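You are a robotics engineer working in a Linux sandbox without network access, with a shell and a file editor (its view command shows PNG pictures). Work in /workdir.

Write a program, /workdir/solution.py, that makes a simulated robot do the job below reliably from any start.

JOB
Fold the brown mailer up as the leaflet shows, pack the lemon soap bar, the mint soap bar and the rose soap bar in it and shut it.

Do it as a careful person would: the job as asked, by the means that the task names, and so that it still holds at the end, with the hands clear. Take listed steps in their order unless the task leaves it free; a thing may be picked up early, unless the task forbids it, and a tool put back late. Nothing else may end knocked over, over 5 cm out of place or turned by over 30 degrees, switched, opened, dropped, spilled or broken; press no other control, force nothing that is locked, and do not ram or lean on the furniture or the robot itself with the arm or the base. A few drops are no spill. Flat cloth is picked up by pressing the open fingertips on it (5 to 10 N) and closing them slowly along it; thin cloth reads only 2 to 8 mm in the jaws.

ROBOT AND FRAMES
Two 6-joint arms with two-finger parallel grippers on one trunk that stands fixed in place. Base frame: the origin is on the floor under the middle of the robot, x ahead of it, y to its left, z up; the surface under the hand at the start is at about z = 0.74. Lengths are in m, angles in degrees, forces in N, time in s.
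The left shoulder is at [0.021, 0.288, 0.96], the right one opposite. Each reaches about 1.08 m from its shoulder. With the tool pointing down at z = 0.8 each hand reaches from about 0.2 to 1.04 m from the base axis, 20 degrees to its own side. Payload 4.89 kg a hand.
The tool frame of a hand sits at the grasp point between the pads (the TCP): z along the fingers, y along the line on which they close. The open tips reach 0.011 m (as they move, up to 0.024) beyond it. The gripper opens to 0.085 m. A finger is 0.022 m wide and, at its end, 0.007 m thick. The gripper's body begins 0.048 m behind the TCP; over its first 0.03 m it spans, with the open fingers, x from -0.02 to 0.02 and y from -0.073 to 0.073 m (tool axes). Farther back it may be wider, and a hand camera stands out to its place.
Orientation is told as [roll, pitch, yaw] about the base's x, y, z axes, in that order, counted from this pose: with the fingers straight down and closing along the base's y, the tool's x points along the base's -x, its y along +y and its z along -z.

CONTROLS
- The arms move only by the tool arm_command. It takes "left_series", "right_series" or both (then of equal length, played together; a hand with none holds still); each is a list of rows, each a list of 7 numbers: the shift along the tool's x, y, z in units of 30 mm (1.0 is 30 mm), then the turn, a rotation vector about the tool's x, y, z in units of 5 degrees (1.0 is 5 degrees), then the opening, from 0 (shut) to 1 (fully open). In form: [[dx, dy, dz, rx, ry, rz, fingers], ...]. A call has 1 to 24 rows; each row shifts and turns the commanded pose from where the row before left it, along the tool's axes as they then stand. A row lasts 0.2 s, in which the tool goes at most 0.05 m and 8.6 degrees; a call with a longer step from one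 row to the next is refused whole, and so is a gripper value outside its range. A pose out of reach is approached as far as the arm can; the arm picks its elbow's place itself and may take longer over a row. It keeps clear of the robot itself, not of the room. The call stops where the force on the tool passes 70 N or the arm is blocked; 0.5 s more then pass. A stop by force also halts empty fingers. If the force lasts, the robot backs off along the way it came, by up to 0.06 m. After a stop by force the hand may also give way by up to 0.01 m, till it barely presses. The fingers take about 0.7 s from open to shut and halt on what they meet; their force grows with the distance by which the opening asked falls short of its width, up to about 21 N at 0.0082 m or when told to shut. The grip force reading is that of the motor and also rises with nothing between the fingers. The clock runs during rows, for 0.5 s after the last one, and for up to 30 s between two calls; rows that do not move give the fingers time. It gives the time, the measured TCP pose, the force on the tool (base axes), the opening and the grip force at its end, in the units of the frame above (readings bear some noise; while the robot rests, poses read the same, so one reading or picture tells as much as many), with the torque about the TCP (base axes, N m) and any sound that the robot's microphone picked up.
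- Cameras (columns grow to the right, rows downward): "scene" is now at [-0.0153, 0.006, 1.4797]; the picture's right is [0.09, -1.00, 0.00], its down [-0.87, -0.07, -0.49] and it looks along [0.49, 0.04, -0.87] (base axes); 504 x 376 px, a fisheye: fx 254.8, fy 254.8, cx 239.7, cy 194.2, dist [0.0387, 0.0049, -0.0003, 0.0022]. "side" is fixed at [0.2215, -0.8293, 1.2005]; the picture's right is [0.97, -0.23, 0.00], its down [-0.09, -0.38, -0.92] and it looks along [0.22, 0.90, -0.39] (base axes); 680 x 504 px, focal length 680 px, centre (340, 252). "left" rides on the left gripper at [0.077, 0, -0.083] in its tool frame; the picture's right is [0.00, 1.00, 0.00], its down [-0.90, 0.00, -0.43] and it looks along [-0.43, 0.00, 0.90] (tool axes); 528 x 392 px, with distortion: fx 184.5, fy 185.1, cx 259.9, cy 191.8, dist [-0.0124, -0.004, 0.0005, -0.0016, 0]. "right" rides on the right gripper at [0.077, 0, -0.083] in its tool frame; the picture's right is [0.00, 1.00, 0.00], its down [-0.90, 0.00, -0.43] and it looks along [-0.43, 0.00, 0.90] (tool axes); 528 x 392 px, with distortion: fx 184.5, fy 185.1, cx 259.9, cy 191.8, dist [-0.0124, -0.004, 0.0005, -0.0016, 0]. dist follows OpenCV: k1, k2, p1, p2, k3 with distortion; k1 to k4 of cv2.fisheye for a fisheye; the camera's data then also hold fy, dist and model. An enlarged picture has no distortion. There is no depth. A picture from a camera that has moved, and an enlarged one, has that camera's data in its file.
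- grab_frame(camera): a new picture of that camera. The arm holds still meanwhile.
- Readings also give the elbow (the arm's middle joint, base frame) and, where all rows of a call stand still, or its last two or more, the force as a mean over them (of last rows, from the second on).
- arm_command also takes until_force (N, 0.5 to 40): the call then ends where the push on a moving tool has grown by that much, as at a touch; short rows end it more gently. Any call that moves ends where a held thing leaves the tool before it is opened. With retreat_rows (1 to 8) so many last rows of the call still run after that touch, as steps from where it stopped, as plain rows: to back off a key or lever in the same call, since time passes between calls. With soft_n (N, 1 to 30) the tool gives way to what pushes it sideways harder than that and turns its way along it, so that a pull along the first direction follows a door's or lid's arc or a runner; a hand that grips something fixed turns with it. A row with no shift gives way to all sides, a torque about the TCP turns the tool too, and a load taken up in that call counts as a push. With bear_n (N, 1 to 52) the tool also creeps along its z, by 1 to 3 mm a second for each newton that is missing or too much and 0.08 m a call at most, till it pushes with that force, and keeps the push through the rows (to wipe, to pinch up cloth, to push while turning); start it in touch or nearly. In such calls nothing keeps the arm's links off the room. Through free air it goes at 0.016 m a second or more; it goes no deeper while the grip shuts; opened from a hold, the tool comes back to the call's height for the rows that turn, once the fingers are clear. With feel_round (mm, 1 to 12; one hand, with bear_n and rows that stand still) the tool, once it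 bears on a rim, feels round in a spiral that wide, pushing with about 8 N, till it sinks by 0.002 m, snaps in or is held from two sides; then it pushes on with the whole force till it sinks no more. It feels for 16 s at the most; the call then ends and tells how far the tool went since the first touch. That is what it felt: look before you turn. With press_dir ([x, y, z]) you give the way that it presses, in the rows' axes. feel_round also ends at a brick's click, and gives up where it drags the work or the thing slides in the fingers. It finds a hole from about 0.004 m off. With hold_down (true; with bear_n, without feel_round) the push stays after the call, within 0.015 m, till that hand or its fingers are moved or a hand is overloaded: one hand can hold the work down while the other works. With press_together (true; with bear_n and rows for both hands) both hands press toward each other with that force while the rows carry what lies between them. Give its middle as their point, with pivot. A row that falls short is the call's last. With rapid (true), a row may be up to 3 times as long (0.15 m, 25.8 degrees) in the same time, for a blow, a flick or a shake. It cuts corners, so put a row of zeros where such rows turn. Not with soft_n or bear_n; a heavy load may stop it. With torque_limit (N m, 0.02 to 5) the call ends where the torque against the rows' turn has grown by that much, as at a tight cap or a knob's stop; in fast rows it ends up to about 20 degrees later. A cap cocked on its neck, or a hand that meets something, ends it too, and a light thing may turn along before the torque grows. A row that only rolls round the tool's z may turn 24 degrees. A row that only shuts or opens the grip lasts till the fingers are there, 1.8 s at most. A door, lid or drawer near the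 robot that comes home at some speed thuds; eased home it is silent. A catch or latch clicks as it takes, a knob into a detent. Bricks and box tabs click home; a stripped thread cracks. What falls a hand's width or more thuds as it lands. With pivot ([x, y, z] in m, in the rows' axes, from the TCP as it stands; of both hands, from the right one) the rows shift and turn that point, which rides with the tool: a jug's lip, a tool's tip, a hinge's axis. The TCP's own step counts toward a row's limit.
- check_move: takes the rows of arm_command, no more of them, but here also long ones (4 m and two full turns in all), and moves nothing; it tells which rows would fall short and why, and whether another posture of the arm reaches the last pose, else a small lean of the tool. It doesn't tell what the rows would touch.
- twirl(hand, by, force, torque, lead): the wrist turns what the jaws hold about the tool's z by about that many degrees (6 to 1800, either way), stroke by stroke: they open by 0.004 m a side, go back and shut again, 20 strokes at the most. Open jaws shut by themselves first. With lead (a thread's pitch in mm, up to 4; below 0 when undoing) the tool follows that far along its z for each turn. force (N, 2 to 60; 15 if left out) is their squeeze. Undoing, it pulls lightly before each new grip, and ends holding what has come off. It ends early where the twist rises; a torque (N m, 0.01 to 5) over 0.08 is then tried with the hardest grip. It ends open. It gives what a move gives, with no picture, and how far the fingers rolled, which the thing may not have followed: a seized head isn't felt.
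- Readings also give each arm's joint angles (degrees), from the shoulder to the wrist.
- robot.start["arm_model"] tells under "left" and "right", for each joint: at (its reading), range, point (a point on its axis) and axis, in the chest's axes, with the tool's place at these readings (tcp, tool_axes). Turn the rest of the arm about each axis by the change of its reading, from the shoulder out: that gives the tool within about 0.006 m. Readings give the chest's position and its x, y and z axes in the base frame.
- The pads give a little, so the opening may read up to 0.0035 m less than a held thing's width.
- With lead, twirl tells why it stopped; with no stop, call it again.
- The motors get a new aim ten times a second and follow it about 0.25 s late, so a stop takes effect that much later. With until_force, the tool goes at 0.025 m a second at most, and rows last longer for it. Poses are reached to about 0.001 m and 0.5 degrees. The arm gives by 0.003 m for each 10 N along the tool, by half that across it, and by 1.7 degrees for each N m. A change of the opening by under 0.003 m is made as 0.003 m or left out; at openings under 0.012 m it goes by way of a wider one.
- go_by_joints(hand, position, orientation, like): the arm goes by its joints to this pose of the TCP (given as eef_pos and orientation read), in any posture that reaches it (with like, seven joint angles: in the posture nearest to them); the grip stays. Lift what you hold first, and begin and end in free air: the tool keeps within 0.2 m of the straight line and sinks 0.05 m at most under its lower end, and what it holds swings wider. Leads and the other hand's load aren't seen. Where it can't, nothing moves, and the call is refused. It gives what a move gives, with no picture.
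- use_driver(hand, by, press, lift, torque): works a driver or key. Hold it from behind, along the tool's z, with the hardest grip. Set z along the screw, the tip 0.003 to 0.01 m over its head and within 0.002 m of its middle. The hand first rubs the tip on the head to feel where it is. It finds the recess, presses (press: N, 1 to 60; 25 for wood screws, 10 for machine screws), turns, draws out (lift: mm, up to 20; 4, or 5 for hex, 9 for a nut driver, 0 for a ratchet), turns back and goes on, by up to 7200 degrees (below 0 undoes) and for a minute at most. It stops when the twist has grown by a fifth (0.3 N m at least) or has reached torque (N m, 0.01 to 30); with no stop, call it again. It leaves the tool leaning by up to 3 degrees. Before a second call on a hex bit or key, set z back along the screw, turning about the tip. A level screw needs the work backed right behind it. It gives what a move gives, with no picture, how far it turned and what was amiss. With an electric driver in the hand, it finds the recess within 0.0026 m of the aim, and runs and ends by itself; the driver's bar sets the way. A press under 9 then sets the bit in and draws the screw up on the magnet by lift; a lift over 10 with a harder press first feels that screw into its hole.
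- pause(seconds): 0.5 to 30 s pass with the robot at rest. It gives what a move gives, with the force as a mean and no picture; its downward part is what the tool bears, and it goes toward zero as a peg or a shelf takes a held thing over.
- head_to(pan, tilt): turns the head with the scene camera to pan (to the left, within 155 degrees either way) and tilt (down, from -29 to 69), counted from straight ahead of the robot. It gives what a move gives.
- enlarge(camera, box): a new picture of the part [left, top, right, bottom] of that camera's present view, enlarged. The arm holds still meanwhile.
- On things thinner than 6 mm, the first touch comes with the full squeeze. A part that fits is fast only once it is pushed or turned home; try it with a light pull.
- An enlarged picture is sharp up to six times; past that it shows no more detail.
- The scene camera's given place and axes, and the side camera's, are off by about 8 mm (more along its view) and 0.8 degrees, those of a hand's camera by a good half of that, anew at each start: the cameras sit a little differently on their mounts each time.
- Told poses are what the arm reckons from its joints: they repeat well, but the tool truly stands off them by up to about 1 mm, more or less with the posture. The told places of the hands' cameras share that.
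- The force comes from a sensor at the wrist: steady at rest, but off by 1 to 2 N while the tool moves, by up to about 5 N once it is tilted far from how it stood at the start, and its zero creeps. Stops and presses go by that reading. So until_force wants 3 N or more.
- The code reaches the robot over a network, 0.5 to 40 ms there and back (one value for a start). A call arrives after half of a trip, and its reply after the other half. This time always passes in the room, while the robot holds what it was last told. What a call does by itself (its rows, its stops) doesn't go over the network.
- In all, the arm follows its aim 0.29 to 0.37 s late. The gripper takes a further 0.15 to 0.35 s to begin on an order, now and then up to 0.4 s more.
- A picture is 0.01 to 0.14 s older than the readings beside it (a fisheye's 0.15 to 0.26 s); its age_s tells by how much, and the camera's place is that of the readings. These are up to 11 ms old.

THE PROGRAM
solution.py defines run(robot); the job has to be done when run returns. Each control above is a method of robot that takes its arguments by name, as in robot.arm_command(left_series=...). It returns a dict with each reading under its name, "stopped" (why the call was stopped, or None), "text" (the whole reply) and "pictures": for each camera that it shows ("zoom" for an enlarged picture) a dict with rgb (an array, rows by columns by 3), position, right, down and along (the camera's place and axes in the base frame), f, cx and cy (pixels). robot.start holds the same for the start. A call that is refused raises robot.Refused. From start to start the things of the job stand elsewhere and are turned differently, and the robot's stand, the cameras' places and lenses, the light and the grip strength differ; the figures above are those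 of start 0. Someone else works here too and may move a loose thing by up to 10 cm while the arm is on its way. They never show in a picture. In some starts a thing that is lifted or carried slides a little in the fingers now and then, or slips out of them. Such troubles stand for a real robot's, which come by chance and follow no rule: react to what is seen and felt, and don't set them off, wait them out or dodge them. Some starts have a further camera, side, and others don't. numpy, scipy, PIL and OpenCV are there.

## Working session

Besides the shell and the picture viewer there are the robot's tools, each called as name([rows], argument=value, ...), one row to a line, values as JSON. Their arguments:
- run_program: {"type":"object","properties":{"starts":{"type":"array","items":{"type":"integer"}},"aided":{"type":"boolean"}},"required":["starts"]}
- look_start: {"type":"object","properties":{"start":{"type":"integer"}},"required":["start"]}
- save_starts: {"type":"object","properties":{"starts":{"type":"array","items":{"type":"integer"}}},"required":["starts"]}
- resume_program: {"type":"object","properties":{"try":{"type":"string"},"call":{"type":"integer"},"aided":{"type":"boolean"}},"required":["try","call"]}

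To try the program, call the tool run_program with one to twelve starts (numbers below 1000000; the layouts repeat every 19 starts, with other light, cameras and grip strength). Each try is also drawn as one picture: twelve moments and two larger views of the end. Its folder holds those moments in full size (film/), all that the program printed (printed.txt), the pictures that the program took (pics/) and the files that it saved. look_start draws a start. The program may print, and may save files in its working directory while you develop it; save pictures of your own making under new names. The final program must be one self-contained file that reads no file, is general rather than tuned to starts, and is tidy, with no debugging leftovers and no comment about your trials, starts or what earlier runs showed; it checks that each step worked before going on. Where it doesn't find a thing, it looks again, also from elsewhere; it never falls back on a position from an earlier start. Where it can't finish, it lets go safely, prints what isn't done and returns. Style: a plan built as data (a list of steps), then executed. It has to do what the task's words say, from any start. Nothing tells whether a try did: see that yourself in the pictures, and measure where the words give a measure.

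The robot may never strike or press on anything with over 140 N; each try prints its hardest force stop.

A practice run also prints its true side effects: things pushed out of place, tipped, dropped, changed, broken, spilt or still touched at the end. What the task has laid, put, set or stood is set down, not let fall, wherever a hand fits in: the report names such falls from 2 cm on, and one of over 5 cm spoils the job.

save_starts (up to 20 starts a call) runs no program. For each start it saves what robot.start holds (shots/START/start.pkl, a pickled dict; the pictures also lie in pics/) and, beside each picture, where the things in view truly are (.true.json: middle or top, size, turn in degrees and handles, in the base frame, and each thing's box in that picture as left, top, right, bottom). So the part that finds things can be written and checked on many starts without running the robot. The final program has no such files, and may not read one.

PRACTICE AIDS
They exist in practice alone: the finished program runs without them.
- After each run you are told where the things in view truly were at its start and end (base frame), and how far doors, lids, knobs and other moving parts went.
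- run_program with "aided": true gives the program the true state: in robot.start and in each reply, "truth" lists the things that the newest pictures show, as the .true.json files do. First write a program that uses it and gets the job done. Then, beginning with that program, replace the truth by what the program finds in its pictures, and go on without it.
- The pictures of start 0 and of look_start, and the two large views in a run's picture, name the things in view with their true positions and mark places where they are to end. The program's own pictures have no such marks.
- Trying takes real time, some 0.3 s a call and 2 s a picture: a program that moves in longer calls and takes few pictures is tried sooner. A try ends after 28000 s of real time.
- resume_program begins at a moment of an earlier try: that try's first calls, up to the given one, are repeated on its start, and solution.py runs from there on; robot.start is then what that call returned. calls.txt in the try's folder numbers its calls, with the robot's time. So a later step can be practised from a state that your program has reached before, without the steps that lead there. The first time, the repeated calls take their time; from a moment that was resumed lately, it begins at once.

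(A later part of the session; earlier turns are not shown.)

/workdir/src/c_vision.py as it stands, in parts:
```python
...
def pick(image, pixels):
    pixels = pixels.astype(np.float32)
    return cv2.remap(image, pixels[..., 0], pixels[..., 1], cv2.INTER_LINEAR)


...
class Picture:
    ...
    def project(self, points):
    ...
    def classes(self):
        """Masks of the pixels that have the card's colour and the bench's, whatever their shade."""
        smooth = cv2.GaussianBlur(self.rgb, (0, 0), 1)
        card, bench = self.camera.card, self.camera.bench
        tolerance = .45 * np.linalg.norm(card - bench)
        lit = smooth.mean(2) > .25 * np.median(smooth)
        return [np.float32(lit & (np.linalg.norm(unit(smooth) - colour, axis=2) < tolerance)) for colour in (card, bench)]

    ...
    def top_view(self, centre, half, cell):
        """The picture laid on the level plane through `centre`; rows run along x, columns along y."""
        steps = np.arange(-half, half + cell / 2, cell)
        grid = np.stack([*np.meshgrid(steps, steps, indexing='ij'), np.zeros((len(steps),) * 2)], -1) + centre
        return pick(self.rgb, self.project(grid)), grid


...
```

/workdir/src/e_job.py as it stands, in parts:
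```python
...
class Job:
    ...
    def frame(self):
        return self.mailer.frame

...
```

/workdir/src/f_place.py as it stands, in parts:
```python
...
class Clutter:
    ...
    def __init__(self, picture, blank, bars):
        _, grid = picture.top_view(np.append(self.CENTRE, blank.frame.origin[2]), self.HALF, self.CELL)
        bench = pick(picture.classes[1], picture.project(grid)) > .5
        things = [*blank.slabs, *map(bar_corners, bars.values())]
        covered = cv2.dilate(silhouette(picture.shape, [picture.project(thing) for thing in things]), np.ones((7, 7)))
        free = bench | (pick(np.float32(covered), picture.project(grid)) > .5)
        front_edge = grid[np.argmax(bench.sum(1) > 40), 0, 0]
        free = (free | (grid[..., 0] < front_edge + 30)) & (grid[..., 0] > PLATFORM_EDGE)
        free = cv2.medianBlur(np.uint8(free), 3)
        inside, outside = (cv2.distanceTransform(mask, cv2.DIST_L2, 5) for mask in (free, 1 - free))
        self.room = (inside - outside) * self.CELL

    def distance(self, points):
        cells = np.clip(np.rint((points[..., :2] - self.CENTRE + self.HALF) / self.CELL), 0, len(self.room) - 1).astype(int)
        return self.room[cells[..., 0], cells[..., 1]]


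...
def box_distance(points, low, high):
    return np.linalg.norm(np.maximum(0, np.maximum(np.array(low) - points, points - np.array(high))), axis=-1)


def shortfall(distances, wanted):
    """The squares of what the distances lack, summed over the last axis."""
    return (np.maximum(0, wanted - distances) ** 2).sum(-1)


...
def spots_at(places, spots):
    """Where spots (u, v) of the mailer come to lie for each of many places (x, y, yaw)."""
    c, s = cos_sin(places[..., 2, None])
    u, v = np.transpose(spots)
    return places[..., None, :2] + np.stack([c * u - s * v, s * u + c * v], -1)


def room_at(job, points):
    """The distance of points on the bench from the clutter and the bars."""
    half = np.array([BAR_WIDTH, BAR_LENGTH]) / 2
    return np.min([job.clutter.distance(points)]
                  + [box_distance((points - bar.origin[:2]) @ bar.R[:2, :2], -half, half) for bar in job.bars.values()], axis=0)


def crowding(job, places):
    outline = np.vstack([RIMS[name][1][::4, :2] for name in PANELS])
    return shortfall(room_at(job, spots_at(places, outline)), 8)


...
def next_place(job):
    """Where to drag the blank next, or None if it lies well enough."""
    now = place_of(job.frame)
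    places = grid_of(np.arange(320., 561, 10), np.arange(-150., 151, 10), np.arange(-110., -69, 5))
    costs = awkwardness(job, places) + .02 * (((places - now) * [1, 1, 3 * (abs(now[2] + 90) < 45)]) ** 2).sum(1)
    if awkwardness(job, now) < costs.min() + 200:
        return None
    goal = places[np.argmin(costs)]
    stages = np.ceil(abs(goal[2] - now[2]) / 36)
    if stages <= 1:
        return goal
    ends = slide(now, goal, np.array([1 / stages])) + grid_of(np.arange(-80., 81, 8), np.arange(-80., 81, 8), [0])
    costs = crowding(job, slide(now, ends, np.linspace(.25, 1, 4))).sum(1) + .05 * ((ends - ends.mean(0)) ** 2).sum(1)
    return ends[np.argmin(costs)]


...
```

View /workdir/pics/r.png

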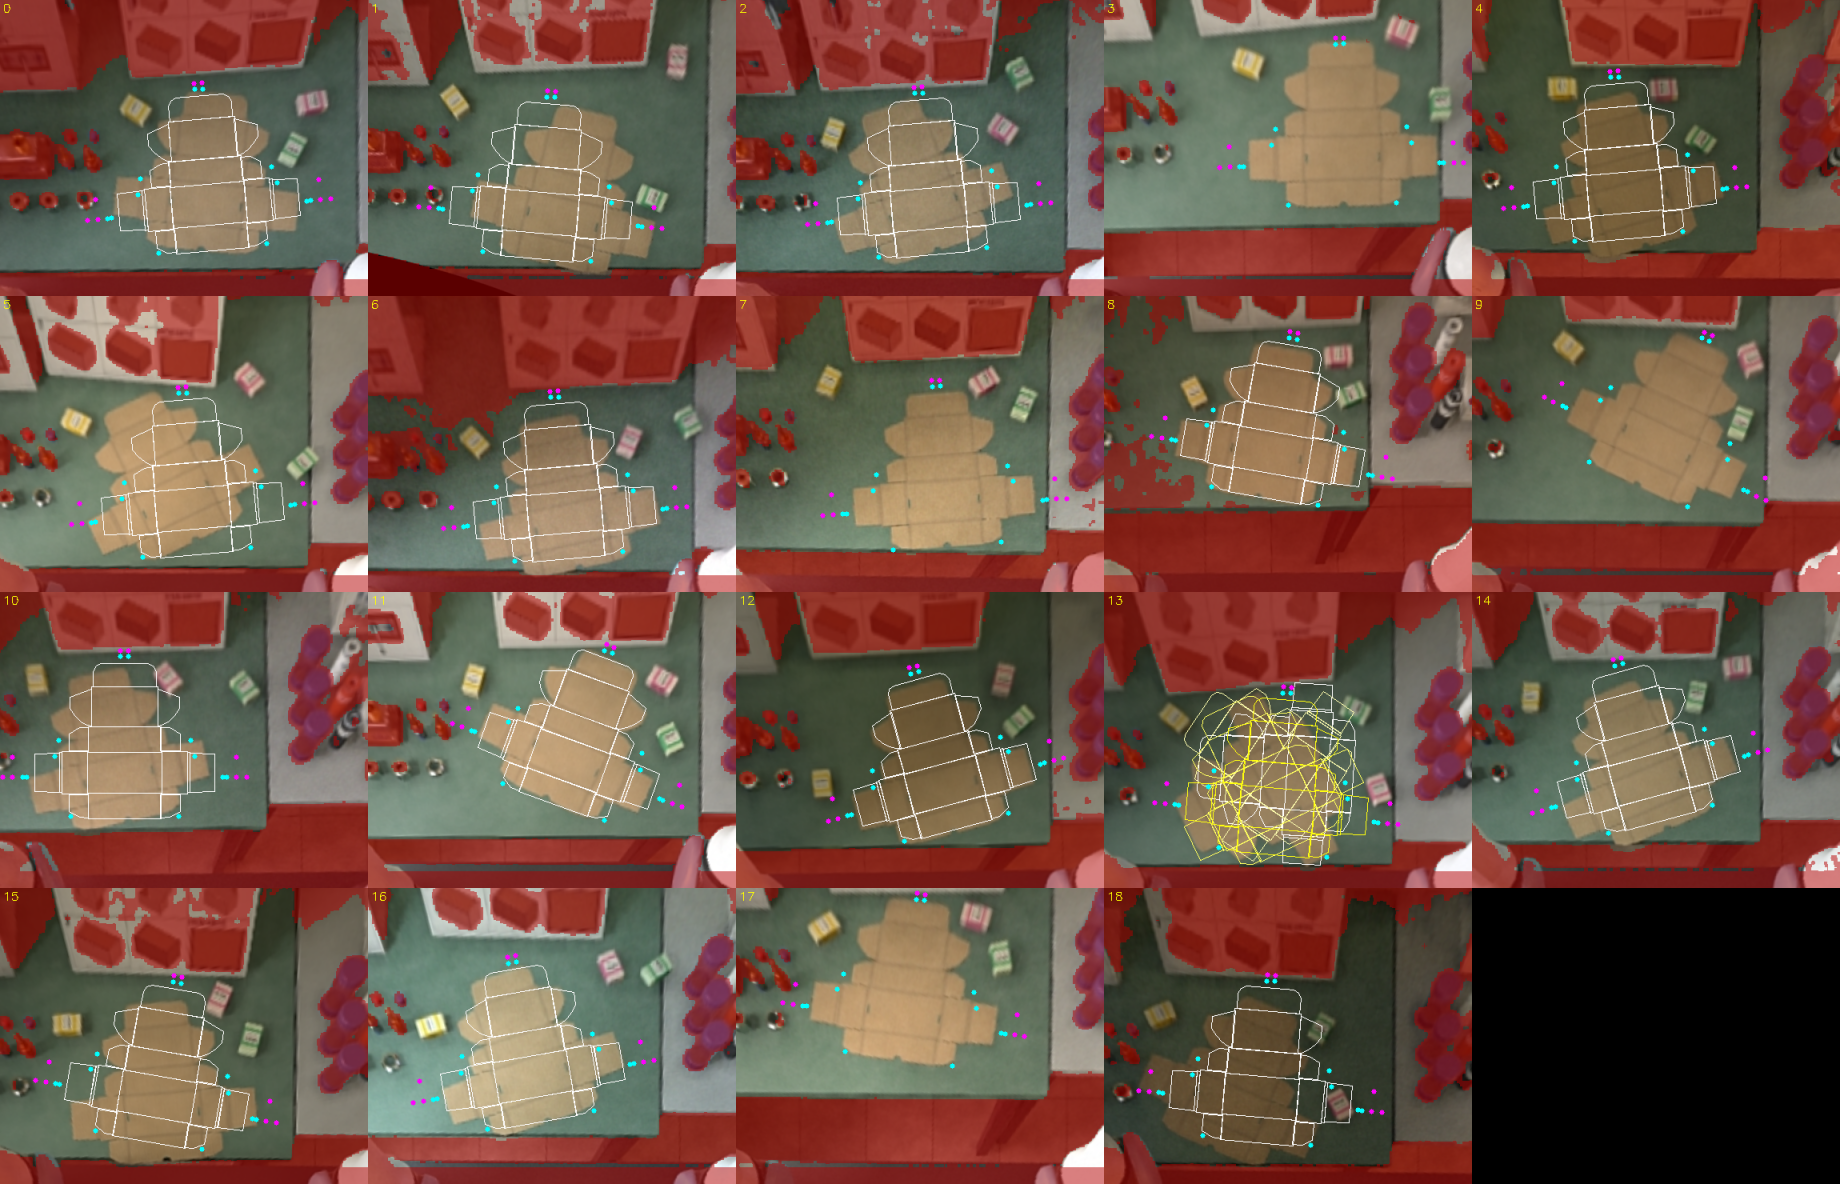

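```bash
cd /workdir && python3 - <<'E'
s=open('src/f_place.py').read()
s=s.replace('''        _, grid = picture.top_view(np.append(self.CENTRE, blank.frame.origin[2]), self.HALF, self.CELL)
        bench = pick(picture.classes[1], picture.project(grid)) > .5
''','''        view, grid = picture.top_view(np.append(self.CENTRE, blank.frame.origin[2]), self.HALF, self.CELL)
        red, green, blue = np.moveaxis(cv2.GaussianBlur(view, (0, 0), 1), -1, 0) / picture.camera.bench[:, None, None]
        bench = (red < 1.2 * green) & (blue < 1.25 * green)
''')
s=s.replace('''    half = np.array([BAR_WIDTH, BAR_LENGTH]) / 2
    return np.min([job.clutter.distance(points)]
                  + [box_distance((points - bar.origin[:2]) @ bar.R[:2, :2], -half, half) for bar in job.bars.values()], axis=0)
''','''    half = np.array([BAR_WIDTH, BAR_LENGTH]) / 2
    from_bars = [(abs((points - bar.origin[:2]) @ bar.R[:2, :2]) - half).max(-1) for bar in job.bars.values()]
    return np.min([job.clutter.distance(points), *from_bars], axis=0)
''')
s=s.replace("RIMS[name][1][::4, :2]","RIMS[name][1][::3, :2]")
s=s.replace("return shortfall(room_at(job, spots_at(places, outline)), 8)","return 3 * shortfall(room_at(job, spots_at(places, outline)), 8)")
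s=s.replace("< costs.min() + 200","< costs.min() + 300")
open('src/f_place.py','w').write(s)
E
python3 dev/t3.py $(seq 0 18)
```

```text
 0 [359. -54. -95.] 659 -> [350. -30. -90.] (35) 3 1.4s
 1 [ 322.  -26. -103.] 11770 -> [340.  30. -95.] (21) 20 1.3s
 2 [351.  -9. -71.] 8289 -> [340. -20. -85.] (0) 6 1.3s
 3 [ 472. -133.  -89.] 0 0.7s
 4 [361.  58. -75.] 6729 -> [390.  80. -85.] (37) 87 1.3s
 5 [361.  20. -64.] 21866 -> [340.  20. -90.] (0) 9 1.6s
 6 [298. -44. -78.] 12986 -> [330. -30. -85.] (624) 60 1.2s
 7 [357. -59. -86.] 54 0.7s
 8 [ 476.   54. -100.] 10 0.5s
 9 [ 501.   -0. -115.] 7 0.8s
10 [407. 162. -78.] 2897 -> [410. 150. -90.] (140) 403 1.3s
11 [ 455.  -32. -116.] 309 0.6s
12 [376. -56. -75.] 322 -> [390. -60. -75.] (0) 0 1.4s
13 [404.  15.  27.] 8043 -> [418. -55.  -4.] (432) 15459 -> [403.  20. -34.] (2260) 54674 -> [352.  14. -65.] (1697) 24318 -> [330.  30. -95.] (1847) 69 3.6s
14 [380.  13. -67.] 9191 -> [400.  40. -80.] (0) 5 1.3s
15 [306.  51. -85.] 7723 -> [ 350.   70. -100.] (15) 40 1.3s
16 [394.  47. -71.] 2741 -> [400.  50. -80.] (0) 0 1.3s
17 [555.  41. -98.] 3 0.7s
18 [ 324.  149. -113.] 12472 -> [ 360.  140. -105.] (65) 2829 1.4s
```

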